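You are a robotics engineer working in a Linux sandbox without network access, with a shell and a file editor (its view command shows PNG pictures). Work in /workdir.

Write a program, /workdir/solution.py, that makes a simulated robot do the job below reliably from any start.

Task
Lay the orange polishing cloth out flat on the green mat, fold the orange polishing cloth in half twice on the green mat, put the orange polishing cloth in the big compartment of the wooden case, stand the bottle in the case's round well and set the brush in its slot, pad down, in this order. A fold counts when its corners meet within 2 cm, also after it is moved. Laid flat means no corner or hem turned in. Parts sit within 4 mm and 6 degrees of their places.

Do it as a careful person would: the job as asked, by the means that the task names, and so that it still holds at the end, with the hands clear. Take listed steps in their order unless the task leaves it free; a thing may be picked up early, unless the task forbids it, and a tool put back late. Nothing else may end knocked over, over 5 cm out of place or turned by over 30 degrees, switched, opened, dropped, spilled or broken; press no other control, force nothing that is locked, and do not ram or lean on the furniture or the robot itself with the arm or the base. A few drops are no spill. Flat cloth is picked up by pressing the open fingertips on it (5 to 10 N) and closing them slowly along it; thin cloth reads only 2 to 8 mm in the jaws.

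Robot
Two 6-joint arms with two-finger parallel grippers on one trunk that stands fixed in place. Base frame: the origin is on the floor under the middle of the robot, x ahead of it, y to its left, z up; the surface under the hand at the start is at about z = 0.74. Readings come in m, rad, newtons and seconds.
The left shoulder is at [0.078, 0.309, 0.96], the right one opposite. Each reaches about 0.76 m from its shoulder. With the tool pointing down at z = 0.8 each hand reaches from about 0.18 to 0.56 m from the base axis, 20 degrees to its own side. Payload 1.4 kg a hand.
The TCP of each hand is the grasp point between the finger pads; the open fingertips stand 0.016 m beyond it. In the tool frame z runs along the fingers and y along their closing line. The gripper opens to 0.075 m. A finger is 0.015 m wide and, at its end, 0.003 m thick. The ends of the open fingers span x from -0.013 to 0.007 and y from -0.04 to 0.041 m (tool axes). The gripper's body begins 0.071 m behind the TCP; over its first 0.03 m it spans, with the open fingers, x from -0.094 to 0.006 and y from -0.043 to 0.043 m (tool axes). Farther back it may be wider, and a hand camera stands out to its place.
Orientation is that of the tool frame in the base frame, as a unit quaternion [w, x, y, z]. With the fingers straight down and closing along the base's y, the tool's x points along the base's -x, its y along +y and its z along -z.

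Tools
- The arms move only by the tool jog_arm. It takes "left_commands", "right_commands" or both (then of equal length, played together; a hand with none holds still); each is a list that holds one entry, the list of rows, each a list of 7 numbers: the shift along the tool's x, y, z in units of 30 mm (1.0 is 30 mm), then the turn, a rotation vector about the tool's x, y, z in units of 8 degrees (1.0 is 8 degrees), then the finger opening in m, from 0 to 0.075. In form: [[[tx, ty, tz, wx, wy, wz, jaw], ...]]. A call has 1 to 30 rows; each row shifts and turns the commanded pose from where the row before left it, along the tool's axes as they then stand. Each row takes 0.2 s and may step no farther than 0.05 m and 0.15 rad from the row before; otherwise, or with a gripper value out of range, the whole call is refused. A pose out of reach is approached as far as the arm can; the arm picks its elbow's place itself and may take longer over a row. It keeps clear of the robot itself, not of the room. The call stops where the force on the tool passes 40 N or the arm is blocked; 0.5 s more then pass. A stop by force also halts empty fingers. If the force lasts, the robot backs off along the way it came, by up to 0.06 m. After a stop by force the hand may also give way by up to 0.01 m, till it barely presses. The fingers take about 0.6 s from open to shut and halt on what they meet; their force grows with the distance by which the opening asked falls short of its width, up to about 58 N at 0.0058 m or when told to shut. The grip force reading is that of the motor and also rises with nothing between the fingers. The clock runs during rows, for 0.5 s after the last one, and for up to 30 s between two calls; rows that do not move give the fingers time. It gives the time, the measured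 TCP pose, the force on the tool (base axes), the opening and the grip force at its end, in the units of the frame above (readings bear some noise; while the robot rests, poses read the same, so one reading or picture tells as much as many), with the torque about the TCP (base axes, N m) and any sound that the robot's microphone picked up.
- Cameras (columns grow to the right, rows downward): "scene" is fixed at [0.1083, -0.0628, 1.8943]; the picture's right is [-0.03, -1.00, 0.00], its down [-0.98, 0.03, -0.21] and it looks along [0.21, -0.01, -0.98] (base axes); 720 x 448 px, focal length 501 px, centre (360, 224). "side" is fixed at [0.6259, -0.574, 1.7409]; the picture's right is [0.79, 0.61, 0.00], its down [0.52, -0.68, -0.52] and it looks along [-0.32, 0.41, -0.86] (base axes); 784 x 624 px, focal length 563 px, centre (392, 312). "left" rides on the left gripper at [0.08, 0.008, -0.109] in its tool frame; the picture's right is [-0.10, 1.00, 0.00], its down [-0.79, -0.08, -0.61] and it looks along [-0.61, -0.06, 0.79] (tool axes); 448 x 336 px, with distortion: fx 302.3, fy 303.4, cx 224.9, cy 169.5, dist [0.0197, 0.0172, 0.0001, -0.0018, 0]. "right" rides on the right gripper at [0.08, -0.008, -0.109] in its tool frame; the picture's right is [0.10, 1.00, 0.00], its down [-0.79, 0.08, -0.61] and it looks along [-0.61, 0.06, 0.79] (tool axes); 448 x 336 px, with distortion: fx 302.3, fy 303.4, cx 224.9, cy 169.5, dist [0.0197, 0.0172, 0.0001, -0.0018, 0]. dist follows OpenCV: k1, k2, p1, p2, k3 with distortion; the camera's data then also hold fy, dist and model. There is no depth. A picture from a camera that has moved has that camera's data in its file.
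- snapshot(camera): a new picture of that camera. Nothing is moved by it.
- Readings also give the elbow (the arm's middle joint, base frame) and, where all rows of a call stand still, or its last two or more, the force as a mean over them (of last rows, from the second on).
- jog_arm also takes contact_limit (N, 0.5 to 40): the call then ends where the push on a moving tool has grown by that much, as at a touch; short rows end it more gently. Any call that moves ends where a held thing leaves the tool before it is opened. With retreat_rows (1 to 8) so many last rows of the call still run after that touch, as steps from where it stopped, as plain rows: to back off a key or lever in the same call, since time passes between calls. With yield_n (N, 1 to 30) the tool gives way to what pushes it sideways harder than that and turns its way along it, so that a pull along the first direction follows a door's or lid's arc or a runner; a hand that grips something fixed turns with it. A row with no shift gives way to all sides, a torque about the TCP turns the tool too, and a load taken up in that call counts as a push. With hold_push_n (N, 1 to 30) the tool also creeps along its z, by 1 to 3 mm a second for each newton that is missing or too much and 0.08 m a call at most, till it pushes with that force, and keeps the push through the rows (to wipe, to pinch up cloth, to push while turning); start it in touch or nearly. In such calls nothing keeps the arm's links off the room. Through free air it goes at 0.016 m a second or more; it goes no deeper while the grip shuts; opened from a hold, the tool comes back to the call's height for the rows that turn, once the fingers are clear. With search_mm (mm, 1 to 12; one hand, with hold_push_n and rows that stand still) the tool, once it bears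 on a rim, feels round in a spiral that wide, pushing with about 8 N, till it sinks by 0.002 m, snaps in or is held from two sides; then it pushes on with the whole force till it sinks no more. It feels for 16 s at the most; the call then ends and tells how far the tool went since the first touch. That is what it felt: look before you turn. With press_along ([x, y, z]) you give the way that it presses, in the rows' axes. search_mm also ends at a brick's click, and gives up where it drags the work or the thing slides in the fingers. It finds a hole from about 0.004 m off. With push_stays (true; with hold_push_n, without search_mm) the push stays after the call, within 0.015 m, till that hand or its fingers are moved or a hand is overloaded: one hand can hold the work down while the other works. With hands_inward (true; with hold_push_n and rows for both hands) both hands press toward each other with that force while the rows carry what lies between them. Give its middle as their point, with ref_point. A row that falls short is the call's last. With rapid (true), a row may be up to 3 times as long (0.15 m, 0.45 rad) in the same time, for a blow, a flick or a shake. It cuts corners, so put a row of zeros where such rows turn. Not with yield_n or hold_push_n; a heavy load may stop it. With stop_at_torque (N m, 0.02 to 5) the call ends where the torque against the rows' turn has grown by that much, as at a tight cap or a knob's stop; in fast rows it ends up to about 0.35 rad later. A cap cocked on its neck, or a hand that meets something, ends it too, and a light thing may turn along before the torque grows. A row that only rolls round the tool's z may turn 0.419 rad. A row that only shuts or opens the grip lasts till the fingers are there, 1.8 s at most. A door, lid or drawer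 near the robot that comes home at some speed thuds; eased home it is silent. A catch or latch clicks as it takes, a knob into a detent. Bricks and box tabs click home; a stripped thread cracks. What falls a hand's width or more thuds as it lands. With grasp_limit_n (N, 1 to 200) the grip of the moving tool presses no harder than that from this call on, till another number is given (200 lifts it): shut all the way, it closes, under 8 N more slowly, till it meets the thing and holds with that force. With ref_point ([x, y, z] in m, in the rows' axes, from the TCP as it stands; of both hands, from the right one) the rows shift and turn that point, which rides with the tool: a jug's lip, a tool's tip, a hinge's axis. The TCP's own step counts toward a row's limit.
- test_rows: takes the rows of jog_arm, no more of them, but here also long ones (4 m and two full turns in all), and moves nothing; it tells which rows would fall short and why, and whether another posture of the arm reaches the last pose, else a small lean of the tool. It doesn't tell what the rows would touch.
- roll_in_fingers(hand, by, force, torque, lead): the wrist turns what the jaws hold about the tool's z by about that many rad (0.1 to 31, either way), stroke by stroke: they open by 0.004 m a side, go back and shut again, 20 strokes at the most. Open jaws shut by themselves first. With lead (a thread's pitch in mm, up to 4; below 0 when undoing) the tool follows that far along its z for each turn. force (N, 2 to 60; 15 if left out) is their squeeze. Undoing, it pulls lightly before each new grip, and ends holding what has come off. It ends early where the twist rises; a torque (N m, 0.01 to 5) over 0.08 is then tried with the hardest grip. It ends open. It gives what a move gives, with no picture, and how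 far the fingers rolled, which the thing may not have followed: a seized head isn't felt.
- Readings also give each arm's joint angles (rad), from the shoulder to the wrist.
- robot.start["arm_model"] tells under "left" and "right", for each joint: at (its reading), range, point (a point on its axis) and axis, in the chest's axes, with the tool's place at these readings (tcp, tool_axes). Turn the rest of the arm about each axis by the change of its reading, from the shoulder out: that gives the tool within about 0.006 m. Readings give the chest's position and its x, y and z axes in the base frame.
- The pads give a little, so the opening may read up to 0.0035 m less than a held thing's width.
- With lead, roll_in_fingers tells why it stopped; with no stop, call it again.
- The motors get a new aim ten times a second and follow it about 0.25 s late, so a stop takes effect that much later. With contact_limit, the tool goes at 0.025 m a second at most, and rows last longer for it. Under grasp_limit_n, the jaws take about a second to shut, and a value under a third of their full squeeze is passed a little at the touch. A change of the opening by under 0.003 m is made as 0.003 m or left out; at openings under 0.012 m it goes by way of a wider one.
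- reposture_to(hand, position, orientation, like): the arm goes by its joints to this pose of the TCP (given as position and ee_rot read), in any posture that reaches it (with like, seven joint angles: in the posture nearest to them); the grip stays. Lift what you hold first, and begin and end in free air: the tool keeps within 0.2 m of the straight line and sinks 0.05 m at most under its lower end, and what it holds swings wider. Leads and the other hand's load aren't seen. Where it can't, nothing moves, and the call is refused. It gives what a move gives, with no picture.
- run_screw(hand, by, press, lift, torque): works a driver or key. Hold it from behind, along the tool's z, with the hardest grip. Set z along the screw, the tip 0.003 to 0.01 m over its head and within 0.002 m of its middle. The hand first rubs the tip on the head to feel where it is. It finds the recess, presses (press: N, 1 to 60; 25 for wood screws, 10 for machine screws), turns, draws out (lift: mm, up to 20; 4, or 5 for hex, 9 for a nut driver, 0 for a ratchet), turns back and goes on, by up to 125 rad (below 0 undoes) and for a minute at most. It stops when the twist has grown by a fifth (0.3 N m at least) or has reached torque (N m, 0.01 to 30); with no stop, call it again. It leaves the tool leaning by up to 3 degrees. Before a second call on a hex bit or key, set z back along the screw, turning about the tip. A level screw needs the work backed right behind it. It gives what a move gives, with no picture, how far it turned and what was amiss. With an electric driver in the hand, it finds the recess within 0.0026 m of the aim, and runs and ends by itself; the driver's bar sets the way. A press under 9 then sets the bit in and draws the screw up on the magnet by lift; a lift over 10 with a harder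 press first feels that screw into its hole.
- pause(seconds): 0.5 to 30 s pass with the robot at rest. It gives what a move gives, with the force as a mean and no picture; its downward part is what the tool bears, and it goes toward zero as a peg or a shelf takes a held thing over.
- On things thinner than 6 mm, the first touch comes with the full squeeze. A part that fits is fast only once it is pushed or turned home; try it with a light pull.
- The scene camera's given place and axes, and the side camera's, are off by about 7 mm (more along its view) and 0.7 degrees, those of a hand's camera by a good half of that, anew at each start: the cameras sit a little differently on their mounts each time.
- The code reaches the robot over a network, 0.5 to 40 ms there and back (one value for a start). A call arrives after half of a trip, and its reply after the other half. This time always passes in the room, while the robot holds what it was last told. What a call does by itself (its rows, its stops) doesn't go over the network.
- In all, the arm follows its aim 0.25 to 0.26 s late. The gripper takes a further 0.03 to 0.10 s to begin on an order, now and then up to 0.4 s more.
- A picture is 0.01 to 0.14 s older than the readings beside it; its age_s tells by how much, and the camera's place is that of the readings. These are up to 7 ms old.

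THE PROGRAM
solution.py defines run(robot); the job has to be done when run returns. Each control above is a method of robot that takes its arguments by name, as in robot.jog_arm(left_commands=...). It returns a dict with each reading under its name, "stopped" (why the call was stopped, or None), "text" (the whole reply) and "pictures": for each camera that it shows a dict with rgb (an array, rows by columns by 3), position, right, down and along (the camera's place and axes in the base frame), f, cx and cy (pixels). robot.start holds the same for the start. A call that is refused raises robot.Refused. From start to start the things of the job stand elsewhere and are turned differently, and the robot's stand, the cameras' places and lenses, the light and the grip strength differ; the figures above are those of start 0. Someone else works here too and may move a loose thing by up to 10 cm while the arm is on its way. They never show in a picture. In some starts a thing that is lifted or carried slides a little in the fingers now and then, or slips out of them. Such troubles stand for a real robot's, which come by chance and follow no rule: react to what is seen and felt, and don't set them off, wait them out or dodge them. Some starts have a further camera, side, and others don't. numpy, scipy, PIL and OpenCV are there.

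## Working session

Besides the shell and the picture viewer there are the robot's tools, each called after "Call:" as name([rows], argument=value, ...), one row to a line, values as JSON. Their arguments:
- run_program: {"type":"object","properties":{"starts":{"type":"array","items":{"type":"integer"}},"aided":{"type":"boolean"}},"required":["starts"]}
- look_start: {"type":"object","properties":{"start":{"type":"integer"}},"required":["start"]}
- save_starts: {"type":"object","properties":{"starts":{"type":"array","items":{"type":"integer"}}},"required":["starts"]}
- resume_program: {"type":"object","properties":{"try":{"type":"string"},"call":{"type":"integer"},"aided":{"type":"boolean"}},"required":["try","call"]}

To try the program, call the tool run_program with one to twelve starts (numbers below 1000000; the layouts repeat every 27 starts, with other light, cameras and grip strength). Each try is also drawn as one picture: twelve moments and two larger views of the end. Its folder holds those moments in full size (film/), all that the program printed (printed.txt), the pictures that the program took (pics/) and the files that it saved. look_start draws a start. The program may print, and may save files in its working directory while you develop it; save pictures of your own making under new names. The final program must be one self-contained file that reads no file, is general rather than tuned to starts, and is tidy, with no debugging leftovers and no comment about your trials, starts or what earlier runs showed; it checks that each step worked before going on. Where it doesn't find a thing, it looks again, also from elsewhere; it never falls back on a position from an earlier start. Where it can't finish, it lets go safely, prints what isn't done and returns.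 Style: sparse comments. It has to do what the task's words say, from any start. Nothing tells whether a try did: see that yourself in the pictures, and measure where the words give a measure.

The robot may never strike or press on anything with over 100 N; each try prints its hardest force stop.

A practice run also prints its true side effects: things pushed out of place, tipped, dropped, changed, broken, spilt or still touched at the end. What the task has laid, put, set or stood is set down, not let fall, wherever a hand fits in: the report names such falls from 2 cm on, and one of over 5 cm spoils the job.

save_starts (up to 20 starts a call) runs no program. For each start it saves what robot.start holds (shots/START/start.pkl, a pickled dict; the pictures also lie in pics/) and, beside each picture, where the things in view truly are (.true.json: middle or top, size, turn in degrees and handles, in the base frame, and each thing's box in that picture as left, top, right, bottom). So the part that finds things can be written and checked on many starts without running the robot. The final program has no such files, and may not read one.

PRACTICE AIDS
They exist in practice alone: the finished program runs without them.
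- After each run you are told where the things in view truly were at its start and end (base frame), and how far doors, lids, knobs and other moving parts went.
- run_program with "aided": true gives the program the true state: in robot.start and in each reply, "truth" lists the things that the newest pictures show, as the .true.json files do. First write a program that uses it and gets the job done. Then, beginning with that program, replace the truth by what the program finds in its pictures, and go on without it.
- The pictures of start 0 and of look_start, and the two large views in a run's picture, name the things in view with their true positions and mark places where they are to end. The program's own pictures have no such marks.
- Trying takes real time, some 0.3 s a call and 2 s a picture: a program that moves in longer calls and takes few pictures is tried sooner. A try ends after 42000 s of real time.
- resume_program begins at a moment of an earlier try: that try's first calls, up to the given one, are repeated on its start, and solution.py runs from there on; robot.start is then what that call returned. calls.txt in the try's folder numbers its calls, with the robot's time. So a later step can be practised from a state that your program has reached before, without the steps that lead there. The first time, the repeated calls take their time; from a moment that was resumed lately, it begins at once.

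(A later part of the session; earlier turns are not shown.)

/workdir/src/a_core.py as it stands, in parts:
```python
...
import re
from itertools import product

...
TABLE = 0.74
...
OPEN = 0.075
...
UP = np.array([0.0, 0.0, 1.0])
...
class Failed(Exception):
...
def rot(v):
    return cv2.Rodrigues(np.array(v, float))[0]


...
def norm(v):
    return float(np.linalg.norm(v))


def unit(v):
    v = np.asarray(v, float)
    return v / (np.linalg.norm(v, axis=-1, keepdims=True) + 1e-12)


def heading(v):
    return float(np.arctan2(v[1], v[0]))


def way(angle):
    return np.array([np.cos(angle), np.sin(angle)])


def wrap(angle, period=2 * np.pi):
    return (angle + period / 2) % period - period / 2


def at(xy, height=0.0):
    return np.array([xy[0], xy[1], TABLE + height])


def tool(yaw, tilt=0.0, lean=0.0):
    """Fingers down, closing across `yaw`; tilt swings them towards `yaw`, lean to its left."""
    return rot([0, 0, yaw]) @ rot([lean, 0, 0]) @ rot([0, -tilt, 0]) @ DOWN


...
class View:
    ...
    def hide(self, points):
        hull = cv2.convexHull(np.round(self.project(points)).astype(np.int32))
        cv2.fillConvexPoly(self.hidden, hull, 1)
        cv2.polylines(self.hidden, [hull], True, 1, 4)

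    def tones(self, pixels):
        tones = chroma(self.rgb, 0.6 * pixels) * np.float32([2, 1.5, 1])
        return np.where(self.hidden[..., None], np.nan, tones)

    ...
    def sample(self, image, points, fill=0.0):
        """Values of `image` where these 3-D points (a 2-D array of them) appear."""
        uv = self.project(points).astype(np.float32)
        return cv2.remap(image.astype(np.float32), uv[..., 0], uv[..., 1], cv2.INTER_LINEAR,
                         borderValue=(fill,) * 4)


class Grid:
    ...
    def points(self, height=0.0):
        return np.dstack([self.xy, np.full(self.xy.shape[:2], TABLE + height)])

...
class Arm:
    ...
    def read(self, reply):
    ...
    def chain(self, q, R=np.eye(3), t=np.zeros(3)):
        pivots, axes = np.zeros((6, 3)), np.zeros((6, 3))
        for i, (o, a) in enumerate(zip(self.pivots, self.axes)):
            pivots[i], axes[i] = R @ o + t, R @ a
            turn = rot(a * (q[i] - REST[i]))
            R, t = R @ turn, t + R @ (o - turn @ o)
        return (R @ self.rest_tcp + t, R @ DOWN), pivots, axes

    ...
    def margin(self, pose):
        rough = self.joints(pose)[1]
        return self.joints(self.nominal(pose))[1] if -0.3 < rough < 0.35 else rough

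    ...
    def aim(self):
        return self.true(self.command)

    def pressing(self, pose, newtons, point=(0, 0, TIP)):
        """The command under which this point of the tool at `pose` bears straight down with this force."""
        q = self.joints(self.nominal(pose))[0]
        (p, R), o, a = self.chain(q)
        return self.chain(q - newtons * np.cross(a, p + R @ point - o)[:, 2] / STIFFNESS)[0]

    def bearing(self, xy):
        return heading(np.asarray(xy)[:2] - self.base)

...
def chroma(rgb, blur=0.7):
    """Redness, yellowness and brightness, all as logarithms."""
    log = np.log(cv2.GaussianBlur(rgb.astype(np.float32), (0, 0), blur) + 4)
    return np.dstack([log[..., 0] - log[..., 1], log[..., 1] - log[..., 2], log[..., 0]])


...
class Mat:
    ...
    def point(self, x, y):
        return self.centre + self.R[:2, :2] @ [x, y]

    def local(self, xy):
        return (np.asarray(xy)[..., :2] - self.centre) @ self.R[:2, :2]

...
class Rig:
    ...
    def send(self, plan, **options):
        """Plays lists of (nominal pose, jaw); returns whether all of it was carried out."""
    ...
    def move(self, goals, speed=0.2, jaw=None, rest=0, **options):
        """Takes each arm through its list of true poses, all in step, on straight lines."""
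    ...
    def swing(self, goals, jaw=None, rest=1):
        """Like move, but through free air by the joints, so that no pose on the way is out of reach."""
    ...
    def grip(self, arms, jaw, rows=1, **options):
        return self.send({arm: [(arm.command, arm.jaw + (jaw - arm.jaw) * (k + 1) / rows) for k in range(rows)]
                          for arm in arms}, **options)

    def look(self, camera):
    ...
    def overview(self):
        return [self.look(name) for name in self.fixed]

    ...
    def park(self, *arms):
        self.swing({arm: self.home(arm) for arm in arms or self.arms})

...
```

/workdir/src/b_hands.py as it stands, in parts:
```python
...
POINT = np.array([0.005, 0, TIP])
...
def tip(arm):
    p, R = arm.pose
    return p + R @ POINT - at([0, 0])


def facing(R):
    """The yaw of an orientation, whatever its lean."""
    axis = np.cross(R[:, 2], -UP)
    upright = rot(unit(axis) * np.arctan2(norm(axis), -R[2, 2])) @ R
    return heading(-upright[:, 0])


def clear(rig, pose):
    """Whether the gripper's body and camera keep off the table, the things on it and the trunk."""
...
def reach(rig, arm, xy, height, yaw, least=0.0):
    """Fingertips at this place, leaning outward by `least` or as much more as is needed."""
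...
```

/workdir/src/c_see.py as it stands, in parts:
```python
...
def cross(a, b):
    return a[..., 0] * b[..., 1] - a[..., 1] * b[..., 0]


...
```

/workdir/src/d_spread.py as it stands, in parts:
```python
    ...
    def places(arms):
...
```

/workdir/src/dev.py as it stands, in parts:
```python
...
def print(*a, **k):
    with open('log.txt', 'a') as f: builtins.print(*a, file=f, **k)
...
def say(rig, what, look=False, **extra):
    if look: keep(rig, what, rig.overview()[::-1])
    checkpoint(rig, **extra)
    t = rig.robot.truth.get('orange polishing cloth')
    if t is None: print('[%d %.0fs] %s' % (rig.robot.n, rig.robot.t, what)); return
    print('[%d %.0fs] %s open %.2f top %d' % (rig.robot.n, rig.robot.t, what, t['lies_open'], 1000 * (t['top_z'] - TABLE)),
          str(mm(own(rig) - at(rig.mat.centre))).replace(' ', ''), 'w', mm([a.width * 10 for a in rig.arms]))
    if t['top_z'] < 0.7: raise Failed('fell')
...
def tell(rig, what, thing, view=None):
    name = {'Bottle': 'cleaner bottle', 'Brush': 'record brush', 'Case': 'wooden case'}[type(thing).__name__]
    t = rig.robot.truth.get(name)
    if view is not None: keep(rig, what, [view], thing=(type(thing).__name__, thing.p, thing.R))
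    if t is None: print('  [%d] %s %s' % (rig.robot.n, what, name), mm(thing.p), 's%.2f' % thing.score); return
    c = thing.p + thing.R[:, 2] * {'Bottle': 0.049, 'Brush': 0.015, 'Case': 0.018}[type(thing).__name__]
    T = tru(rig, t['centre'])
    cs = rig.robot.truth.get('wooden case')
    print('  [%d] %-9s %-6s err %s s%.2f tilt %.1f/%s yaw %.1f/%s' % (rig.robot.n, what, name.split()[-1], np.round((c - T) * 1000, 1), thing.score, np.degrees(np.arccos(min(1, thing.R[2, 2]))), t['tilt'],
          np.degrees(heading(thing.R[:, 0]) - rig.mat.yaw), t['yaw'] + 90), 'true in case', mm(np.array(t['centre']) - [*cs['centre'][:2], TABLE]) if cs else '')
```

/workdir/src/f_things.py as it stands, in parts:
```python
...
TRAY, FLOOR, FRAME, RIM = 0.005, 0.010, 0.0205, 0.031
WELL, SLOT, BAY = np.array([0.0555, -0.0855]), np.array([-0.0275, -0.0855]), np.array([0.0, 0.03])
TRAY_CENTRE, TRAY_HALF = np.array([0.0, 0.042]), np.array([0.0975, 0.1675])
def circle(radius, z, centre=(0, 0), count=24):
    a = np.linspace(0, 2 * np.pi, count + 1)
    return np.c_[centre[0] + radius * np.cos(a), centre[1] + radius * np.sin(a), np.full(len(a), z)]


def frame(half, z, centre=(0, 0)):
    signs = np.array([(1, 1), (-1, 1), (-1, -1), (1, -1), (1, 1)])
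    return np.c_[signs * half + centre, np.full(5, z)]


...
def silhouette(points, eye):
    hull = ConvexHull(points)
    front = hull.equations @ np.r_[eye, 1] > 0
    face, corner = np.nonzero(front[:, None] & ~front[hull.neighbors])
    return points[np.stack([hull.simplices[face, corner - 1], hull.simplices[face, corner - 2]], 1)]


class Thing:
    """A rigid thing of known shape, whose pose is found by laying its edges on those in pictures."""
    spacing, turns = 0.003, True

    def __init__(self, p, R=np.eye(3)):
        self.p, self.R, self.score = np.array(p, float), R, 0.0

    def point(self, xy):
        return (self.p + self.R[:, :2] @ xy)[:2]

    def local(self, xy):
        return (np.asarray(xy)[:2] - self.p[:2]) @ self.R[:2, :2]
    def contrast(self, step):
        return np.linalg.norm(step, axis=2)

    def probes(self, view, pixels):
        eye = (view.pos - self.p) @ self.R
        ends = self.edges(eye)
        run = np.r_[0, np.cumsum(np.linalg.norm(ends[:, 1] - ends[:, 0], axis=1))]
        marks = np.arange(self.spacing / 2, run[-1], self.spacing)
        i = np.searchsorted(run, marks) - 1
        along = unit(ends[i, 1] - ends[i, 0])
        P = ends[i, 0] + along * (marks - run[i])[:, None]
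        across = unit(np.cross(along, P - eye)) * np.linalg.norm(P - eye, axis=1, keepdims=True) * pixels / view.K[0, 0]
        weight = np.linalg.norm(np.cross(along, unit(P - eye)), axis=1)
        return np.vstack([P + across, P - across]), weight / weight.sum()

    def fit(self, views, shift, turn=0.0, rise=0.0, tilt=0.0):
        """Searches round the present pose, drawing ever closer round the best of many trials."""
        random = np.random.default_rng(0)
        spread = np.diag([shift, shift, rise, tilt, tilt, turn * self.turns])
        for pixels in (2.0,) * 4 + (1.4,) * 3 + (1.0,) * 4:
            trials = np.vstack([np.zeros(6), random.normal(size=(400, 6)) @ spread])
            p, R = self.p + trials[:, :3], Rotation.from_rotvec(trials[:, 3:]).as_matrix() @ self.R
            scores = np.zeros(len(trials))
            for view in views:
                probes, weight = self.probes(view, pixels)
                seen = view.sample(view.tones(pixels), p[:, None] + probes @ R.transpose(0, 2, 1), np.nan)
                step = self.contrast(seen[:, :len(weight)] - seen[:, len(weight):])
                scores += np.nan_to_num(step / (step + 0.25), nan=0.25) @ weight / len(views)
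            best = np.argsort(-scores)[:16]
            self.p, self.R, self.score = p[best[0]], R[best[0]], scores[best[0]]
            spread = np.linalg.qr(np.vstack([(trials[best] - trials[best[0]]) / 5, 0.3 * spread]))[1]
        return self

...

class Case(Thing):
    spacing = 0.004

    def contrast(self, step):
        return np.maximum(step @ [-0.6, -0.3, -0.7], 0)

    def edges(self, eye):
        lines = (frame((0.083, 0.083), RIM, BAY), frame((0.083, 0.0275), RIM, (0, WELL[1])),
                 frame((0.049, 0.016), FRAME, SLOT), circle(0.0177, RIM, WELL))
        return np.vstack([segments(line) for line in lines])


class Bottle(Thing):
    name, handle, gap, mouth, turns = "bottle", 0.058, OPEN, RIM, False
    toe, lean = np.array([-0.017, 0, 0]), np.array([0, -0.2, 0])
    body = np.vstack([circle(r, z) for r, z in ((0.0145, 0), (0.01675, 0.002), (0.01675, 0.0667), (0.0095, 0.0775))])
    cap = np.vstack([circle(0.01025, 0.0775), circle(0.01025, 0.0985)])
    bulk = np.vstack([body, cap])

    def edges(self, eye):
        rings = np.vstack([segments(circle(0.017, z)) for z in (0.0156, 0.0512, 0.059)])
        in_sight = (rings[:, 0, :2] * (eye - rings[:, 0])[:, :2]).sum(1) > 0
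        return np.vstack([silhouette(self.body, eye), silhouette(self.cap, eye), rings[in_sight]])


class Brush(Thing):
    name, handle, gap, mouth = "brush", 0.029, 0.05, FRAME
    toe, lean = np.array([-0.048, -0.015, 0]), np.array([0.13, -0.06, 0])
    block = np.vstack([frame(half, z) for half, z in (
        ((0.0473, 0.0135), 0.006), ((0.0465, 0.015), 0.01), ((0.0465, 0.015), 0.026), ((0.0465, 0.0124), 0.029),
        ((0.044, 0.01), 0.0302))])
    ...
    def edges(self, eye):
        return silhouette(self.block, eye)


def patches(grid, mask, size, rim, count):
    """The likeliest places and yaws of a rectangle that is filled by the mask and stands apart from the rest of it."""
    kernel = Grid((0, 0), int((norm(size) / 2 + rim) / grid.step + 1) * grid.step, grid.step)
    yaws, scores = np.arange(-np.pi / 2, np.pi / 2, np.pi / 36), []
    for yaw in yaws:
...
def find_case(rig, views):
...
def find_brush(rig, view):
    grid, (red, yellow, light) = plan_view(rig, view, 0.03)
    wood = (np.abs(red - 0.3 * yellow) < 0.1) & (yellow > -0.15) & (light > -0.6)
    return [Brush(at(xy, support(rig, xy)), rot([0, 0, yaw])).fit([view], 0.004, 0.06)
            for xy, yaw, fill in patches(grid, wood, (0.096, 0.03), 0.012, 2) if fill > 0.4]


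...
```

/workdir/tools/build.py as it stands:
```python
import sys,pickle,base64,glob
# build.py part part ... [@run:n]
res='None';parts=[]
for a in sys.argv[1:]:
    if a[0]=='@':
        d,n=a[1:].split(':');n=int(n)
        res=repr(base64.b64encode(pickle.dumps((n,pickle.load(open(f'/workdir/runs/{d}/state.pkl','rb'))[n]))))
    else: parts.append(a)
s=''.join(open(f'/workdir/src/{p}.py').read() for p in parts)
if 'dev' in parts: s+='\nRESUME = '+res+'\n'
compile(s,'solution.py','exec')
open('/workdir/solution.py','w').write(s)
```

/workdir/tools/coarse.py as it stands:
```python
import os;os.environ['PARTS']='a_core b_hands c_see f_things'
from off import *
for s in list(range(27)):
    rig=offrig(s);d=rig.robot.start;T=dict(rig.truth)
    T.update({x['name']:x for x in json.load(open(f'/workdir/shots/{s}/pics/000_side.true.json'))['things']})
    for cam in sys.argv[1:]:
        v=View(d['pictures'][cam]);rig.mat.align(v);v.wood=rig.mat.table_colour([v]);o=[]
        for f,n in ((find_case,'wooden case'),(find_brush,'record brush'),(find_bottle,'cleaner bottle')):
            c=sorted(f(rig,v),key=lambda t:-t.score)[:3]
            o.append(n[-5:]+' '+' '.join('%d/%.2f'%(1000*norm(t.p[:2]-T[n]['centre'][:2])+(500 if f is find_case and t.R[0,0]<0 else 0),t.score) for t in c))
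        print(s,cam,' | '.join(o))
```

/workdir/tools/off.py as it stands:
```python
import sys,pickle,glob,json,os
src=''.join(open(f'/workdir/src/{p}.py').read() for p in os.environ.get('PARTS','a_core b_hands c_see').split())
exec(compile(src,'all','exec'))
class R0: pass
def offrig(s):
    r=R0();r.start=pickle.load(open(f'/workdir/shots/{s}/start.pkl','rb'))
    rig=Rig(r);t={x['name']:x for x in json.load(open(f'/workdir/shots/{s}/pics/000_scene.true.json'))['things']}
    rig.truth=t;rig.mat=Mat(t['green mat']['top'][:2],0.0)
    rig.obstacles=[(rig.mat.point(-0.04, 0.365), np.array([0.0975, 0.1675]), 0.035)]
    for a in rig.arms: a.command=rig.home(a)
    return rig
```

```bash
cd /workdir && python3 - <<'E'
p='/workdir/src/f_things.py';s=open(p).read()
s=s.replace('''        self.p, self.R, self.score = np.array(p, float), R, 0.0
''','''        self.p, self.R = np.array(p, float), R
        self.score = self.faintest = self.sunk = 0.0
''')
s=s.replace('''        weight = np.linalg.norm(np.cross(along, unit(P - eye)), axis=1)
''','''        weight = np.linalg.norm(np.cross(along, unit(P - eye)), axis=1) * (P[:, 2] >= self.sunk)
''')
a=s.index("    def fit(self");b=s.index("class Case")
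s=s[:a]+'''    def fit(self, view, shift, turn=0.0, rise=0.0, tilt=0.0):
        """Searches round the present pose, drawing ever closer round the best of many trials."""
        random = np.random.default_rng(0)
        spread = np.diag([shift, shift, rise, tilt, tilt, turn])
        for pixels in (2.0,) * 4 + (1.4,) * 3 + (1.0,) * 4:
            trials = np.vstack([np.zeros(6), random.normal(size=(400, 6)) @ spread])
            p, R = self.p + trials[:, :3], Rotation.from_rotvec(trials[:, 3:]).as_matrix() @ self.R
            probes, weight = self.probes(view, pixels)
            seen = view.sample(view.tones(pixels), p[:, None] + probes @ R.transpose(0, 2, 1), np.nan)
            step = self.contrast(seen[:, :len(weight)] - seen[:, len(weight):])
            step = step / (step + 0.25)
            best = np.argsort(-np.nan_to_num(step, nan=0.3) @ weight)[:16]
            self.p, self.R = p[best[0]], R[best[0]]
            spread = np.linalg.qr(np.vstack([(trials[best] - trials[best[0]]) / 5, 0.3 * spread]))[1]
        shown = np.isfinite(step[best[0]]) & (weight > 0)
        self.score = self.faintest = 0.0
        if weight[shown].sum() > 0.15:
            self.score = np.average(step[best[0], shown], weights=weight[shown])
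            self.faintest = np.percentile(step[best[0], shown], 15)
        return self

    def colour(self, view, points):
        """The median colour, as against the table's, at these points."""
        return np.median(view.sample(chroma(view.rgb) - view.wood, (self.p + points @ self.R.T)[None])[0], 0)


'''+s[b:]
import re
s=re.sub(r"\.fit\(\[view\], ",".fit(view, ",s)
s=s.replace("    spacing, turns = 0.003, True\n","    spacing = 0.003\n").replace('name, handle, gap, mouth, turns = "bottle", 0.058, OPEN, RIM, False','name, handle, gap, mouth = "bottle", 0.058, OPEN, RIM')
s=s.replace('''        return np.vstack([silhouette(self.body, eye), silhouette(self.cap, eye), rings[in_sight]])
''','''        return np.vstack([silhouette(self.body, eye), silhouette(self.cap, eye), rings[in_sight]])

    def shows(self, view):
        band = circle(0.017, 0.055)
        band = band[(band[:, :2] * unit((view.pos - self.p) @ self.R)[:2]).sum(1).argsort()[-7:]]
        print('      band', self.colour(view, band), '%.2f %.2f' % (self.score, self.faintest))  # DEV
        return self.score > 0.47 and self.colour(view, band)[1] < -0.7
''')
s=s.replace('''        return silhouette(self.block, eye)
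''','''        return silhouette(self.block, eye)

    def shows(self, view):
        red, yellow, light = self.colour(view, np.linspace((-0.04, 0, 0.03), (0.04, 0, 0.03), 9))
        print('      back %.2f %.2f %.2f  %.2f %.2f' % (red, yellow, light, self.score, self.faintest))  # DEV
        return self.score > 0.5 and self.faintest > 0.25 and abs(red - 0.3 * yellow) < 0.12 and yellow > -0.2
''')
s=s.replace('''    wood = (np.abs(red - 0.3 * yellow) < 0.1) & (yellow > -0.15) & (light > -0.6)
''','''    even = ndi.morphological_gradient(np.nan_to_num(light), 2) < 0.15
    wood = (np.abs(red - 0.3 * yellow) < 0.1) & (yellow > -0.15) & (light > -0.6) & even
''').replace("patches(grid, wood, (0.096, 0.03), 0.012, 2) if fill > 0.4]","patches(grid, wood, (0.09, 0.024), 0.01, 5) if fill > 0.2]")
open(p,'w').write(s)
E
cat > src/g_stow.py <<'E'


# ---------------------------------------------------------------- stowing the bottle and the brush

def inspect(rig, arm, point, height=0.15):
    """A picture from the hand, taken as steeply over the point as the arm can."""
    for tilt in np.arange(-0.1, 1.0, 0.05):
        R = tool(arm.bearing(point), tilt)
        sight, p = R @ unit([-0.42, 0, 1]), point - R @ arm.lens
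        pose = p + sight * (TABLE + height - (p + R @ POINT)[2]) / sight[2], R
        if arm.margin(pose) > 0.1 and clear(rig, pose):
            break
    rig.swing({arm: pose})
    return rig.look(arm)


def vantages(rig):
    """Ever new sets of pictures: from the fixed cameras, then from the hand at several places."""
    for spot in (None, None, (0, 0.3), (0, 0.5), (0.15, 0.55), (0.15, 0.3), None):
        if spot is None:
            rig.park()
            yield rig.overview() + [rig.look(rig.left)]
        else:
            yield [inspect(rig, rig.left, at(rig.mat.point(*spot)), 0.22)]


def locate_case(rig):
    for views in vantages(rig):
        rig.case = find_case(rig, views)
        if rig.case:
            rig.obstacles = [(rig.case.point(TRAY_CENTRE), np.abs(rig.case.R[:2, :2]) @ TRAY_HALF, 0.035)]
            return views
    raise Failed("the case is not to be seen")


def locate(rig, kind):
    """The thing as the hand's camera shows it from close by."""
    find = find_bottle if kind is Bottle else find_brush
    for views in chain([locate_case(rig)], vantages(rig)):
        found = sorted((t for view in views for t in find(rig, view)), key=lambda t: -t.score - t.faintest)
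        for thing in found[:2]:
            tell(rig, 'coarse', thing)  # DEV
            view = inspect(rig, rig.left, thing.p + thing.R[:, 2] * 0.03)
            thing.fit(view, 0.006, 0.06)
            tell(rig, 'close', thing, view)  # DEV
            if thing.shows(view) or thing.fit(view, 0.005, 0.1, 0.005, 0.12).shows(view):
                return thing
    raise Failed("the %s is not to be seen" % kind.name)


def settle(rig, arm, pose, within, **options):
    """Goes to the pose and makes up for what the soft joints leave."""
    if not rig.move({arm: pose}, rest=1, **options):
        return False
    for _ in range(4):
        (p, R), miss = arm.aim, pose[0] - arm.pose[0]
        if norm(miss * [1, 1, 0.4]) < within or norm(miss) > 0.008:
            break
        rig.move({arm: (p + 0.8 * miss, R)}, rest=1)
    print('     settle', _, np.round((pose[0] - arm.pose[0]) * 1000, 1))  # DEV
    return norm(pose[0] - arm.pose[0]) < 0.005


def holding(thing, hold):
    """The tool's pose for this pose of the thing; `hold` is the tool's pose in the thing's frame."""
    return thing.p + thing.R @ hold[0], thing.R @ hold[1]


def hold_of(thing, pose):
    return thing.R.T @ (pose[0] - thing.p), thing.R.T @ pose[1]


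def held(kind, hold, pose):
    R = pose[1] @ hold[1].T
    return kind(pose[0] - R @ hold[0], R)


def raised(pose, height):
    return pose[0] + UP * height, pose[1]


def upright(rig, kind, xy, height):
    yaw = rig.left.bearing(xy) if kind is Bottle else wrap(heading(rig.case.R[:, 0]), np.pi)
    return kind(at(xy, height), rot([0, 0, yaw]))


def berth(rig, kind, height=FLOOR):
    return upright(rig, kind, rig.case.point(WELL if kind is Bottle else SLOT), height)


def route(rig, thing, detour):
    """Poses on the way to the berth; the detour leads low round the case instead of over the cloth."""
    kind, (x, y) = type(thing), rig.case.local(thing.p)
    if detour and kind is Bottle and (y > 0.135 or x > 0.11):
        stops = [(x, y, 0.022), (0.128, min(y, 0.25), 0.022), (0.128, WELL[1], 0.022), (0.128, WELL[1], 0.046)]
        stops = [upright(rig, kind, rig.case.point(stop[:2]), stop[2]) for stop in stops]
        return stops + [berth(rig, kind, 0.046)]
    return [kind(at(thing.p, 0.06), thing.R), berth(rig, kind, 0.06), berth(rig, kind, 0.046)]


def plan_grasp(rig, thing):
    """A hold, and a route, that the arm can keep from end to end."""
    arm, kind = rig.left, type(thing)
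    ahead = way(arm.bearing(thing.p))
    if kind is Bottle:
        side = unit(np.cross(thing.R[:, 2], np.r_[ahead, 0]))
        thing.R = np.c_[np.cross(side, thing.R[:, 2]), side, thing.R[:, 2]]
    elif thing.R[:2, 0] @ ahead < 0:
        thing.R = thing.R @ rot([0, 0, np.pi])
    for detour, most in ((True, 0.75), (False, 1.0)):
        stops = route(rig, thing, detour)
        for tilt in np.arange(0.3, most, 0.05):
            hold = UP * kind.handle, tool(0, tilt)
            if min(arm.margin(holding(t, hold)) for t in [thing, berth(rig, kind), *stops]) > 0.13:
                print('   tilt', tilt, detour)  # DEV
                return hold, detour
    raise Failed("the %s is out of reach" % kind.name)


def pick(rig, thing, hold):
    """Grips the thing, making sure on the way that it is still there; returns the hold as it came out."""
    arm = rig.left
    for back, go in ((0.075, rig.swing), (0.03, rig.move)):
        p, R = holding(thing, hold)
        go({arm: (p - R[:, 2] * back, R)}, jaw=thing.gap, rest=1)
        view = rig.look(arm)
        thing.fit(view, 0.004, 0.03 * isinstance(thing, Brush))
        tell(rig, 'near', thing, view)  # DEV
        if not thing.shows(view):
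            return None
    if not settle(rig, arm, holding(thing, hold), 0.0015, speed=0.06):
        return None
    rig.grip([arm], 0, 2, grasp_limit_n=25)
    print('   width', arm.width, arm.grip)  # DEV
    view = rig.look(arm)
    thing.fit(view, 0.002, 0.02 * isinstance(thing, Brush))
    tell(rig, 'gripped', thing, view)  # DEV
    if not (0.026 < arm.width < 0.036 and thing.shows(view)):
        return None
    arm.holding = 0.02
    return hold_of(thing, arm.pose)


def review(rig, kind, hold):
    """Looks at the held thing over its berth: corrects the case's pose and returns the hold as it now is."""
    view = rig.look(rig.left)
    meant, thing = held(kind, hold, view.tool), held(kind, hold, view.tool)
    tell(rig, 'expected', thing)  # DEV
    if not thing.fit(view, 0.002, 0.02 * (kind is Brush), 0.002, 0.03).shows(view):
        thing = held(kind, hold, view.tool).fit(view, 0.006, 0.03 * (kind is Brush), 0.006, 0.15)
    tell(rig, 'carried', thing, view)  # DEV
    if norm(thing.p - meant.p) > 0.003 or norm(thing.R[:, 2] - meant.R[:, 2]) > 0.05:
        print('   SLID')  # DEV
        hold = hold_of(thing, view.tool)
    view.hide(thing.p + thing.bulk @ thing.R.T)
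    rig.case.fit(view, 0.003, 0.005)
    tell(rig, 'case', rig.case)  # DEV
    return hold if thing.shows(view) and rig.case.score > 0.3 else None


def leaning(goal, shift, height, share):
    """The thing over its berth, its toe dipped and shifted towards the nearest wall."""
    R = goal.R @ rot(goal.lean * share)
    toe = goal.p + goal.R @ (goal.toe + np.sign(goal.toe) * shift) + UP * (goal.mouth - FLOOR + height)
    return type(goal)(toe - R @ goal.toe, R)


def insert(rig, kind, hold):
    """Dips one edge of the held thing into its berth, sets it against the wall, rights it and lets it down."""
    arm, goal, depth = rig.left, berth(rig, kind), kind.mouth - FLOOR
    settle(rig, arm, holding(leaning(goal, -0.0025, 0.003, 1), hold), 0.001, speed=0.06)
    slack = (arm.aim[0] - arm.pose[0]) * [1, 1, 0]

    def follow(*path):
        steps = []
        for shift, height, share, push in np.vstack([np.linspace(a, b, 4)[1:] for a, b in zip(path, path[1:])]):
            p, R = holding(leaning(goal, shift, height, share), hold)
            steps.append((arm.pressing((p + slack * share, R), push, -hold[0] @ hold[1]), 0))
        rig.send({arm: steps + steps[-1:]})
        print('      path', np.round(1000 * (held(kind, hold, arm.pose).p - goal.p), 1), arm.force)  # DEV
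        return held(kind, hold, arm.pose).p[2] - goal.p[2]

    entered = 0, -0.01, 0, 1.2
    return (follow((-0.0025, 0.003, 1, 0), (-0.0025, -0.004, 1, 1.2), (0.0025, -0.005, 1, 1.2),
                   (0.0015, -0.009, 0.3, 1.2), entered) < depth - 0.004
            and follow(entered, (-0.001, -depth - 0.004, 0, 1.5)) < 0.004)


def withdraw(rig, kind):
    arm = rig.left
    arm.holding = 0.0
    rig.grip([arm], 0.041, 2, grasp_limit_n=200)
    rig.move({arm: raised(arm.pose, 0.03)}, speed=0.08)
    here = tip(arm)
    rig.move({arm: reach(rig, arm, here[:2], 0.13, facing(arm.aim[1]), np.arccos(-arm.aim[1][2, 2]))}, jaw=kind.gap)


def is_stowed(rig, kind):
    view = inspect(rig, rig.left, berth(rig, kind, 0.04).p)
    thing = berth(rig, kind)
    thing.sunk = kind.mouth - FLOOR
    shown = thing.fit(view, 0.004, 0.03 * (kind is Brush)).shows(view)
    tell(rig, 'end', thing, view)  # DEV
    view.hide(thing.p + thing.bulk @ thing.R.T)
    rig.case.fit(view, 0.004, 0.01)
    tell(rig, 'case', rig.case)  # DEV
    goal = berth(rig, kind)
    print('      off', np.round(1000 * (thing.p - goal.p), 1))  # DEV
    return shown and norm(thing.p - goal.p) < 0.0035 and (kind is Bottle or norm(thing.R[:, 0] - goal.R[:, 0]) < 0.07)


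def stow(rig, kind):
    arm = rig.left
    for _ in range(8):
        thing = locate(rig, kind)
        if norm(thing.p - berth(rig, kind).p) < 0.008 and is_stowed(rig, kind):
            return
        hold, detour = plan_grasp(rig, thing)
        try:
            hold = pick(rig, thing, hold)
            if hold:
                stops = route(rig, thing, detour)
                rig.move({arm: [holding(stop, hold) for stop in stops]}, speed=0.13, rest=1)
                say(rig, 'over')  # DEV
                for _ in range(4):
                    seen = review(rig, kind, hold)
                    hold = seen or hold
                    if seen and insert(rig, kind, hold):
                        break
                    rig.move({arm: holding(berth(rig, kind, 0.046), hold)}, speed=0.08, rest=1)
                else:
                    rig.move({arm: [holding(stop, hold) for stop in stops[::-1] + [thing]]}, speed=0.13, rest=1)
        except Slipped:
            print('SLIPPED')  # DEV
            hold = None
        withdraw(rig, kind)
        if hold and is_stowed(rig, kind):
            say(rig, 'stowed')  # DEV
            return
    raise Failed("the %s would not go into its place" % kind.name)
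E
sed -i 's/^from itertools import product/from itertools import chain, product/' src/a_core.py
python3 - <<'E'
p='/workdir/src/dev.py';s=open(p).read()
s=s.replace("'true in case', mm","'in case', mm")
s=s.replace("""    t = rig.robot.truth.get('orange polishing cloth')
    if t is None: print('[%d %.0fs] %s'""","""    t = rig.robot.truth.get('orange polishing cloth')
    if t is None or what in ('over', 'stowed', 'cal'): print('[%d %.0fs] %s'""")
open(p,'w').write(s)
E
python3 tools/build.py a_core b_hands c_see d_spread f_things g_stow dev exp19; cd tools; sed -i 's/f(rig,v)/f(rig,[v]) if f is find_case else f(rig,v)/; s/c=sorted(f(rig,\[v\]) if f is find_case else f(rig,v),key=lambda t:-t.score)/rig.case=find_case(rig,[v]);c=sorted([rig.case] if f is find_case else f(rig,v),key=lambda t:-t.score-t.faintest)/; s/%d\/%.2f/%d\/%.2f\/%.2f/; s/,t.score) for/,t.score,t.faintest) for/; s/\[:3\]$/[:2]/; s/range(27)/range(0,27,2)/' coarse.py; python3 coarse.py scene
```

```text
0 scene  case 0/0.62/0.49 | brush 0/0.73/0.69 0/0.73/0.69 | ottle 2/0.65/0.54 474/0.43/0.15
2 scene  case 0/0.60/0.42 | brush 0/0.74/0.72 589/0.60/0.15 | ottle 2/0.64/0.56
4 scene  case 3/0.51/0.44 | brush 407/0.59/0.12 408/0.59/0.12 | ottle 2/0.65/0.58 750/0.56/0.41
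6 scene  case 1/0.57/0.40 | brush 603/0.61/0.62 569/0.54/0.14 | ottle 0/0.63/0.54 734/0.46/0.24
8 scene  case 3/0.52/0.36 | brush 2/0.70/0.64 590/0.64/0.66 | ottle 2/0.67/0.62 761/0.57/0.47
10 scene  case 2/0.56/0.38 | brush 3/0.71/0.67 494/0.61/0.62 | ottle 13/0.50/0.35 668/0.49/0.20
12 scene  case 1/0.56/0.43 | brush 1/0.73/0.69 557/0.66/0.42 | ottle 1/0.64/0.57 773/0.48/0.19
14 scene  case 0/0.60/0.45 | brush 0/0.72/0.70 383/0.62/0.13 | ottle 0/0.64/0.56
16 scene  case 0/0.57/0.37 | brush 1/0.72/0.67 623/0.61/0.58 | ottle 2/0.62/0.55 704/0.47/0.23
18 scene  case 2/0.51/0.40 | brush 2/0.70/0.65 469/0.63/0.40 | ottle 4/0.66/0.60 535/0.46/0.24
20 scene  case 2/0.53/0.42 | brush 2/0.68/0.63 605/0.62/0.62 | ottle 3/0.62/0.56
22 scene  case 0/0.60/0.46 | brush 529/0.59/0.08 610/0.57/0.10 | ottle 1/0.64/0.57 823/0.43/0.13
24 scene  case 1/0.61/0.43 | brush 2/0.70/0.66 579/0.61/0.61 | ottle 2/0.63/0.57 754/0.45/0.24
26 scene  case 1/0.56/0.36 | brush 487/0.66/0.20 452/0.60/0.11 | ottle 3/0.53/0.42 563/0.44/0.19
```

```bash
cd /workdir && python3 - <<'E'
p='/workdir/src/f_things.py';s=open(p).read()
s=s.replace("""(light > -0.6) & even
""","""(light > -0.6)
""").replace("patches(grid, wood, (0.09, 0.024), 0.01, 5) if fill > 0.2]","patches(grid, wood * (0.6 + 0.4 * even), (0.094, 0.028), 0.012, 6) if fill > 0.1]")
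s=s.replace("np.percentile(step[best[0], shown], 15)","np.percentile(np.nan_to_num(step[best[0], weight > 0], nan=0.3), 15)")
open(p,'w').write(s)
E
cd tools; python3 coarse.py scene | cut -d'|' -f2 | tr '\n' ' '; cd ..; python3 tools/build.py a_core b_hands c_see d_spread f_things g_stow dev exp19
```

```text
 brush 0/0.73/0.69 503/0.67/0.52   brush 0/0.74/0.72 436/0.64/0.10   brush 3/0.71/0.66 452/0.62/0.51   brush 0/0.72/0.67 602/0.61/0.63   brush 2/0.70/0.64 590/0.64/0.67   brush 3/0.71/0.67 493/0.61/0.59   brush 1/0.73/0.69 557/0.66/0.41   brush 0/0.73/0.70 471/0.61/0.11   brush 1/0.72/0.67 623/0.62/0.58   brush 2/0.70/0.65 468/0.63/0.40   brush 2/0.68/0.63 604/0.61/0.63   brush 0/0.73/0.69 529/0.59/0.09   brush 2/0.70/0.67 579/0.61/0.62   brush 1/0.74/0.71 487/0.66/0.20  
```

Call:
run_program(starts=[0,1,2,3,4,5,6,10,26,21], aided=true)

```text
start 0: the program ran to its end; ended at 173 s after 130 calls; force stops 0; side effects: none; picture: runs/031_start0/film.png
truly, at the start (base frame, m): orange polishing cloth middle [0.447, -0.444, 0.756], its own corners [[0.411, -0.342, 0.741], [0.452, -0.416, 0.741], [0.53, -0.51, 0.741], [0.487, -0.414, 0.741]], 26% lying open; green mat top [0.475, -0.155, 0.74], turned -90.0 degrees; big compartment of the wooden case top [0.435, 0.198, 0.75], turned -90.0 degrees; cleaner bottle middle [0.5, 0.435, 0.789], turned -43.0 degrees; record brush middle [0.399, 0.332, 0.76], turned -81.0 degrees; cleaning job tray middle [0.435, 0.21, 0.747], turned -90.0 degrees; wooden case middle [0.435, 0.168, 0.758], turned -90.0 degrees
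truly, at the end (base frame, m): orange polishing cloth middle [0.447, -0.444, 0.756], its own corners [[0.411, -0.342, 0.741], [0.452, -0.416, 0.741], [0.53, -0.51, 0.741], [0.487, -0.414, 0.741]], 26% lying open; green mat top [0.475, -0.155, 0.74], turned -90.0 degrees; big compartment of the wooden case top [0.434, 0.198, 0.75], turned -91.0 degrees; cleaner bottle middle [0.488, 0.083, 0.799], turned -85.0 degrees; record brush middle [0.405, 0.082, 0.765], turned -91.0 degrees; cleaning job tray middle [0.435, 0.21, 0.747], turned -90.0 degrees; wooden case middle [0.434, 0.168, 0.758], turned -91.0 degrees

start 1: the program ran to its end; ended at 391 s after 284 calls; force stops 0; side effects: none; picture: runs/031_start1/film.png
truly, at the start (base frame, m): orange polishing cloth middle [0.497, -0.466, 0.757], its own corners [[0.425, -0.378, 0.741], [0.483, -0.442, 0.741], [0.597, -0.46, 0.741], [0.466, -0.53, 0.741]], 27% lying open; green mat top [0.525, -0.155, 0.74], turned -90.0 degrees; big compartment of the wooden case top [0.485, 0.198, 0.75], turned -90.0 degrees; cleaner bottle middle [0.554, 0.421, 0.789], turned 162.0 degrees; record brush middle [0.449, 0.332, 0.76], turned -81.0 degrees; cleaning job tray middle [0.485, 0.21, 0.747], turned -90.0 degrees; wooden case middle [0.485, 0.168, 0.758], turned -90.0 degrees
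truly, at the end (base frame, m): orange polishing cloth middle [0.497, -0.466, 0.757], its own corners [[0.425, -0.378, 0.741], [0.483, -0.442, 0.741], [0.597, -0.46, 0.741], [0.466, -0.53, 0.741]], 27% lying open; green mat top [0.525, -0.155, 0.74], turned -90.0 degrees; big compartment of the wooden case top [0.485, 0.197, 0.75], turned -90.0 degrees; cleaner bottle middle [0.541, 0.082, 0.799], turned 123.0 degrees; record brush middle [0.457, 0.082, 0.765], turned -91.0 degrees; cleaning job tray middle [0.485, 0.21, 0.747], turned -90.0 degrees; wooden case middle [0.485, 0.167, 0.758], turned -90.0 degrees

start 2: the program ran to its end; ended at 131 s after 97 calls; force stops 0; side effects: none; picture: runs/031_start2/film.png
truly, at the start (base frame, m): orange polishing cloth middle [0.508, -0.236, 0.757], its own corners [[0.471, -0.146, 0.741], [0.516, -0.216, 0.741], [0.597, -0.288, 0.741], [0.5, -0.174, 0.776]], 23% lying open; green mat top [0.525, -0.005, 0.74], turned -90.0 degrees; big compartment of the wooden case top [0.485, 0.348, 0.75], turned -90.0 degrees; cleaner bottle middle [0.54, 0.547, 0.789], turned 124.0 degrees; record brush middle [0.449, 0.482, 0.76], turned -81.0 degrees; cleaning job tray middle [0.485, 0.36, 0.747], turned -90.0 degrees; wooden case middle [0.485, 0.318, 0.758], turned -90.0 degrees
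truly, at the end (base frame, m): orange polishing cloth middle [0.508, -0.236, 0.757], its own corners [[0.471, -0.146, 0.741], [0.516, -0.216, 0.741], [0.597, -0.288, 0.741], [0.5, -0.174, 0.776]], 23% lying open; green mat top [0.525, -0.005, 0.74], turned -90.0 degrees; big compartment of the wooden case top [0.485, 0.349, 0.75], turned -90.0 degrees; cleaner bottle middle [0.541, 0.232, 0.799], turned 89.0 degrees; record brush middle [0.457, 0.233, 0.765], turned -91.0 degrees; cleaning job tray middle [0.485, 0.36, 0.747], turned -90.0 degrees; wooden case middle [0.485, 0.319, 0.758], turned -90.0 degrees; channel one fader middle [0.485, -0.647, 0.789], slid to 0.0 (shut 0.0, open 0.07); channel two fader middle [0.481, -0.678, 0.789], slid to 0.008 (shut 0.0, open 0.07); channel three fader middle [0.466, -0.704, 0.789], slid to 0.004 (shut 0.0, open 0.07); channel four fader middle [0.451, -0.731, 0.789], slid to 0.0 (shut 0.0, open 0.07); channel five fader middle [0.447, -0.762, 0.789], slid to 0.008 (shut 0.0, open 0.07); channel six fader middle [0.432, -0.788, 0.789], slid to 0.004 (shut 0.0, open 0.07)
truly, parts that move: channel one fader slides from 0 (shut) to 70 (open) mm: 0 at the start, 0 to 0 on the way, 0 at the end; channel two fader slides from 0 (shut) to 70 (open) mm: 8 at the start, 8 to 8 on the way, 8 at the end; channel three fader slides from 0 (shut) to 70 (open) mm: 4 at the start, 4 to 4 on the way, 4 at the end; channel four fader slides from 0 (shut) to 70 (open) mm: 0 at the start, 0 to 0 on the way, 0 at the end; channel five fader slides from 0 (shut) to 70 (open) mm: 8 at the start, 8 to 8 on the way, 8 at the end; channel six fader slides from 0 (shut) to 70 (open) mm: 4 at the start, 4 to 4 on the way, 4 at the end

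start 3: the program ran to its end; ended at 118 s after 89 calls; force stops 0; side effects: none; picture: runs/031_start3/film.png
truly, at the start (base frame, m): orange polishing cloth middle [0.541, -0.464, 0.759], its own corners [[0.508, -0.372, 0.741], [0.549, -0.44, 0.741], [0.622, -0.532, 0.741], [0.56, -0.426, 0.76]], 24% lying open; green mat top [0.525, -0.155, 0.74], turned -90.0 degrees; big compartment of the wooden case top [0.485, 0.198, 0.75], turned -90.0 degrees; cleaner bottle middle [0.576, 0.42, 0.789], turned 148.0 degrees; record brush middle [0.449, 0.332, 0.76], turned -81.0 degrees; cleaning job tray middle [0.485, 0.21, 0.747], turned -90.0 degrees; wooden case middle [0.485, 0.168, 0.758], turned -90.0 degrees
truly, at the end (base frame, m): orange polishing cloth middle [0.541, -0.464, 0.759], its own corners [[0.508, -0.372, 0.741], [0.549, -0.44, 0.741], [0.622, -0.532, 0.741], [0.56, -0.426, 0.76]], 24% lying open; green mat top [0.525, -0.155, 0.74], turned -90.0 degrees; big compartment of the wooden case top [0.482, 0.199, 0.75], turned -91.0 degrees; cleaner bottle middle [0.536, 0.083, 0.799], turned 103.0 degrees; record brush middle [0.452, 0.084, 0.765], turned -91.0 degrees; cleaning job tray middle [0.485, 0.21, 0.747], turned -90.0 degrees; wooden case middle [0.481, 0.169, 0.758], turned -91.0 degrees

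start 4: the program ran to its end; ended at 359 s after 271 calls; force stops 0; side effects: none; picture: runs/031_start4/film.png
truly, at the start (base frame, m): orange polishing cloth middle [0.378, -0.489, 0.755], its own corners [[0.387, -0.373, 0.741], [0.389, -0.451, 0.741], [0.441, -0.556, 0.741], [0.405, -0.584, 0.741]], 24% lying open; green mat top [0.475, -0.155, 0.74], turned -90.0 degrees; big compartment of the wooden case top [0.435, 0.198, 0.75], turned -90.0 degrees; cleaner bottle middle [0.5, 0.448, 0.789], turned -172.0 degrees; record brush middle [0.399, 0.332, 0.76], turned -81.0 degrees; cleaning job tray middle [0.435, 0.21, 0.747], turned -90.0 degrees; wooden case middle [0.435, 0.168, 0.758], turned -90.0 degrees
truly, at the end (base frame, m): orange polishing cloth middle [0.378, -0.489, 0.755], its own corners [[0.387, -0.373, 0.741], [0.389, -0.451, 0.741], [0.441, -0.556, 0.741], [0.405, -0.584, 0.741]], 24% lying open; green mat top [0.475, -0.155, 0.74], turned -90.0 degrees; big compartment of the wooden case top [0.438, 0.282, 0.75], turned -93.0 degrees; cleaner bottle middle [0.487, 0.164, 0.799], turned 141.0 degrees; record brush middle [0.43, 0.341, 0.765], turned -84.0 degrees; wooden case middle [0.437, 0.252, 0.758], turned -93.0 degrees; cleaning job tray middle [0.436, 0.21, 0.747], turned -90.0 degrees

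start 5: the program ran to its end; ended at 298 s after 238 calls; force stops 0; side effects: none; picture: runs/031_start5/film.png
truly, at the start (base frame, m): orange polishing cloth middle [0.467, -0.252, 0.757], its own corners [[0.46, -0.149, 0.741], [0.478, -0.227, 0.741], [0.525, -0.346, 0.741], [0.504, -0.221, 0.75]], 23% lying open; green mat top [0.475, 0.045, 0.74], turned -90.0 degrees; big compartment of the wooden case top [0.435, 0.398, 0.75], turned -90.0 degrees; cleaner bottle middle [0.495, 0.646, 0.789], turned -20.0 degrees; record brush middle [0.399, 0.532, 0.76], turned -81.0 degrees; cleaning job tray middle [0.435, 0.41, 0.747], turned -90.0 degrees; wooden case middle [0.435, 0.368, 0.758], turned -90.0 degrees
truly, at the end (base frame, m): orange polishing cloth middle [0.467, -0.252, 0.757], its own corners [[0.46, -0.149, 0.741], [0.478, -0.227, 0.741], [0.525, -0.346, 0.741], [0.504, -0.221, 0.75]], 23% lying open; green mat top [0.475, 0.045, 0.74], turned -90.0 degrees; big compartment of the wooden case top [0.432, 0.399, 0.75], turned -91.0 degrees; cleaner bottle middle [0.484, 0.282, 0.799], turned -60.0 degrees; record brush middle [0.399, 0.532, 0.76], turned -81.0 degrees; wooden case middle [0.431, 0.369, 0.758], turned -91.0 degrees; cleaning job tray middle [0.435, 0.41, 0.747], turned -90.0 degrees; channel one fader middle [0.435, -0.597, 0.789], slid to 0.0 (shut 0.0, open 0.07); channel two fader middle [0.431, -0.628, 0.789], slid to 0.008 (shut 0.0, open 0.07); channel three fader middle [0.416, -0.655, 0.789], slid to 0.004 (shut 0.0, open 0.07); channel four fader middle [0.401, -0.681, 0.789], slid to 0.0 (shut 0.0, open 0.07); channel five fader middle [0.397, -0.712, 0.789], slid to 0.008 (shut 0.0,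 open 0.07); channel six fader middle [0.382, -0.738, 0.789], slid to 0.004 (shut 0.0, open 0.07); effect fader middle [0.367, -0.764, 0.789], slid to 0.0 (shut 0.0, open 0.07); group fader middle [0.354, -0.796, 0.789], slid to 0.0 (shut 0.0, open 0.07); mixer effect mute button middle [0.385, -0.79, 0.787], slid to -0.0 (shut 0.0, open 0.002)
truly, parts that move: channel one fader slides from 0 (shut) to 70 (open) mm: 0 at the start, 0 to 0 on the way, 0 at the end; channel two fader slides from 0 (shut) to 70 (open) mm: 8 at the start, 8 to 8 on the way, 8 at the end; channel three fader slides from 0 (shut) to 70 (open) mm: 4 at the start, 4 to 4 on the way, 4 at the end; channel four fader slides from 0 (shut) to 70 (open) mm: 0 at the start, 0 to 0 on the way, 0 at the end; channel five fader slides from 0 (shut) to 70 (open) mm: 8 at the start, 8 to 8 on the way, 8 at the end; channel six fader slides from 0 (shut) to 70 (open) mm: 4 at the start, 4 to 4 on the way, 4 at the end; effect fader slides from 0 (shut) to 70 (open) mm: 0 at the start, 0 to 0 on the way, 0 at the end; group fader slides from 0 (shut) to 70 (open) mm: 0 at the start, 0 to 0 on the way, 0 at the end

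start 6: the program ran to its end; ended at 224 s after 168 calls; force stops 0; side effects: none; picture: runs/031_start6/film.png
truly, at the start (base frame, m): orange polishing cloth middle [0.467, -0.399, 0.757], its own corners [[0.415, -0.306, 0.741], [0.476, -0.368, 0.741], [0.572, -0.44, 0.741], [0.403, -0.442, 0.741]], 30% lying open; green mat top [0.475, -0.105, 0.74], turned -90.0 degrees; big compartment of the wooden case top [0.435, 0.248, 0.75], turned -90.0 degrees; cleaner bottle middle [0.499, 0.487, 0.789], turned 25.0 degrees; record brush middle [0.399, 0.382, 0.76], turned -81.0 degrees; cleaning job tray middle [0.435, 0.26, 0.747], turned -90.0 degrees; wooden case middle [0.435, 0.218, 0.758], turned -90.0 degrees
truly, at the end (base frame, m): orange polishing cloth middle [0.467, -0.399, 0.757], its own corners [[0.415, -0.306, 0.741], [0.476, -0.368, 0.741], [0.572, -0.44, 0.741], [0.403, -0.442, 0.741]], 30% lying open; green mat top [0.475, -0.105, 0.74], turned -90.0 degrees; big compartment of the wooden case top [0.435, 0.247, 0.75], turned -90.0 degrees; cleaner bottle middle [0.49, 0.132, 0.799], turned -19.0 degrees; record brush middle [0.408, 0.132, 0.765], turned -90.0 degrees; cleaning job tray middle [0.435, 0.26, 0.747], turned -90.0 degrees; wooden case middle [0.435, 0.217, 0.758], turned -90.0 degrees; channel one fader middle [0.434, -0.747, 0.789], slid to 0.0 (shut 0.0, open 0.07); channel two fader middle [0.431, -0.778, 0.789], slid to 0.008 (shut 0.0, open 0.07)
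truly, parts that move: channel one fader slides from 0 (shut) to 70 (open) mm: 0 at the start, 0 to 0 on the way, 0 at the end; channel two fader slides from 0 (shut) to 70 (open) mm: 8 at the start, 8 to 8 on the way, 8 at the end

start 10: the program ran to its end; ended at 123 s after 92 calls; force stops 0; side effects: none; picture: runs/031_start10/film.png
truly, at the start (base frame, m): orange polishing cloth middle [0.471, -0.449, 0.757], its own corners [[0.434, -0.355, 0.741], [0.466, -0.429, 0.741], [0.555, -0.503, 0.741], [0.5, -0.4, 0.745]], 27% lying open; green mat top [0.475, -0.105, 0.74], turned -90.0 degrees; big compartment of the wooden case top [0.435, 0.248, 0.75], turned -90.0 degrees; cleaner bottle middle [0.495, 0.382, 0.794], turned -75.0 degrees; record brush middle [0.399, 0.382, 0.76], turned -81.0 degrees; cleaning job tray middle [0.435, 0.26, 0.747], turned -90.0 degrees; wooden case middle [0.435, 0.218, 0.758], turned -90.0 degrees
truly, at the end (base frame, m): orange polishing cloth middle [0.471, -0.449, 0.757], its own corners [[0.434, -0.355, 0.741], [0.466, -0.429, 0.741], [0.555, -0.503, 0.741], [0.5, -0.4, 0.745]], 27% lying open; green mat top [0.475, -0.105, 0.74], turned -90.0 degrees; big compartment of the wooden case top [0.434, 0.248, 0.75], turned -91.0 degrees; cleaner bottle middle [0.489, 0.133, 0.799], turned -107.0 degrees; record brush middle [0.405, 0.133, 0.765], turned -91.0 degrees; cleaning job tray middle [0.435, 0.26, 0.747], turned -90.0 degrees; wooden case middle [0.434, 0.218, 0.758], turned -91.0 degrees; channel one fader middle [0.434, -0.747, 0.789], slid to 0.0 (shut 0.0, open 0.07); channel two fader middle [0.431, -0.778, 0.789], slid to 0.008 (shut 0.0, open 0.07)
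truly, parts that move: channel one fader slides from 0 (shut) to 70 (open) mm: 0 at the start, 0 to 0 on the way, 0 at the end; channel two fader slides from 0 (shut) to 70 (open) mm: 8 at the start, 8 to 8 on the way, 8 at the end; channel three fader slides from 0 (shut) to 70 (open) mm: 4 at the start, 4 to 4 on the way, 4 at the end

start 26: the program ran to its end; ended at 235 s after 184 calls; force stops 0; side effects: none; picture: runs/031_start26/film.png
truly, at the start (base frame, m): orange polishing cloth middle [0.49, -0.536, 0.752], its own corners [[0.504, -0.432, 0.741], [0.511, -0.514, 0.741], [0.526, -0.588, 0.694], [0.519, -0.53, 0.752]], 20% lying open; green mat top [0.525, -0.155, 0.74], turned -90.0 degrees; big compartment of the wooden case top [0.485, 0.198, 0.75], turned -90.0 degrees; cleaner bottle middle [0.545, 0.332, 0.794], turned -75.0 degrees; record brush middle [0.449, 0.332, 0.76], turned -81.0 degrees; cleaning job tray middle [0.485, 0.21, 0.747], turned -90.0 degrees; wooden case middle [0.485, 0.168, 0.758], turned -90.0 degrees
truly, at the end (base frame, m): orange polishing cloth middle [0.49, -0.536, 0.752], its own corners [[0.504, -0.432, 0.741], [0.511, -0.514, 0.741], [0.526, -0.588, 0.694], [0.519, -0.53, 0.752]], 20% lying open; green mat top [0.525, -0.155, 0.74], turned -90.0 degrees; big compartment of the wooden case top [0.485, 0.198, 0.75], turned -90.0 degrees; cleaner bottle middle [0.543, 0.336, 0.794], turned -75.0 degrees; record brush middle [0.449, 0.332, 0.76], turned -81.0 degrees; cleaning job tray middle [0.485, 0.21, 0.747], turned -90.0 degrees; wooden case middle [0.485, 0.168, 0.758], turned -90.0 degrees

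start 21: the program ran to its end; ended at 226 s after 169 calls; force stops 0; side effects: none; picture: runs/031_start21/film.png
truly, at the start (base frame, m): orange polishing cloth middle [0.498, -0.327, 0.757], its own corners [[0.483, -0.223, 0.741], [0.485, -0.309, 0.741], [0.556, -0.415, 0.741], [0.536, -0.292, 0.741]], 26% lying open; green mat top [0.575, -0.055, 0.74], turned -90.0 degrees; big compartment of the wooden case top [0.535, 0.298, 0.75], turned -90.0 degrees; cleaner bottle middle [0.585, 0.518, 0.789], turned -89.0 degrees; record brush middle [0.499, 0.432, 0.76], turned -81.0 degrees; cleaning job tray middle [0.535, 0.31, 0.747], turned -90.0 degrees; wooden case middle [0.535, 0.268, 0.758], turned -90.0 degrees
truly, at the end (base frame, m): orange polishing cloth middle [0.498, -0.327, 0.757], its own corners [[0.483, -0.223, 0.741], [0.485, -0.309, 0.741], [0.556, -0.415, 0.741], [0.536, -0.292, 0.741]], 26% lying open; green mat top [0.575, -0.055, 0.74], turned -90.0 degrees; big compartment of the wooden case top [0.533, 0.297, 0.75], turned -91.0 degrees; cleaner bottle middle [0.587, 0.182, 0.799], turned -120.0 degrees; record brush middle [0.504, 0.182, 0.765], turned -91.0 degrees; cleaning job tray middle [0.535, 0.31, 0.747], turned -90.0 degrees; wooden case middle [0.532, 0.267, 0.758], turned -91.0 degrees; channel one fader middle [0.534, -0.698, 0.789], slid to 0.0 (shut 0.0, open 0.07)
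truly, parts that move: channel one fader slides from 0 (shut) to 70 (open) mm: 0 at the start, 0 to 0 on the way, 0 at the end; channel two fader slides from 0 (shut) to 70 (open) mm: 8 at the start, 8 to 8 on the way, 8 at the end
```

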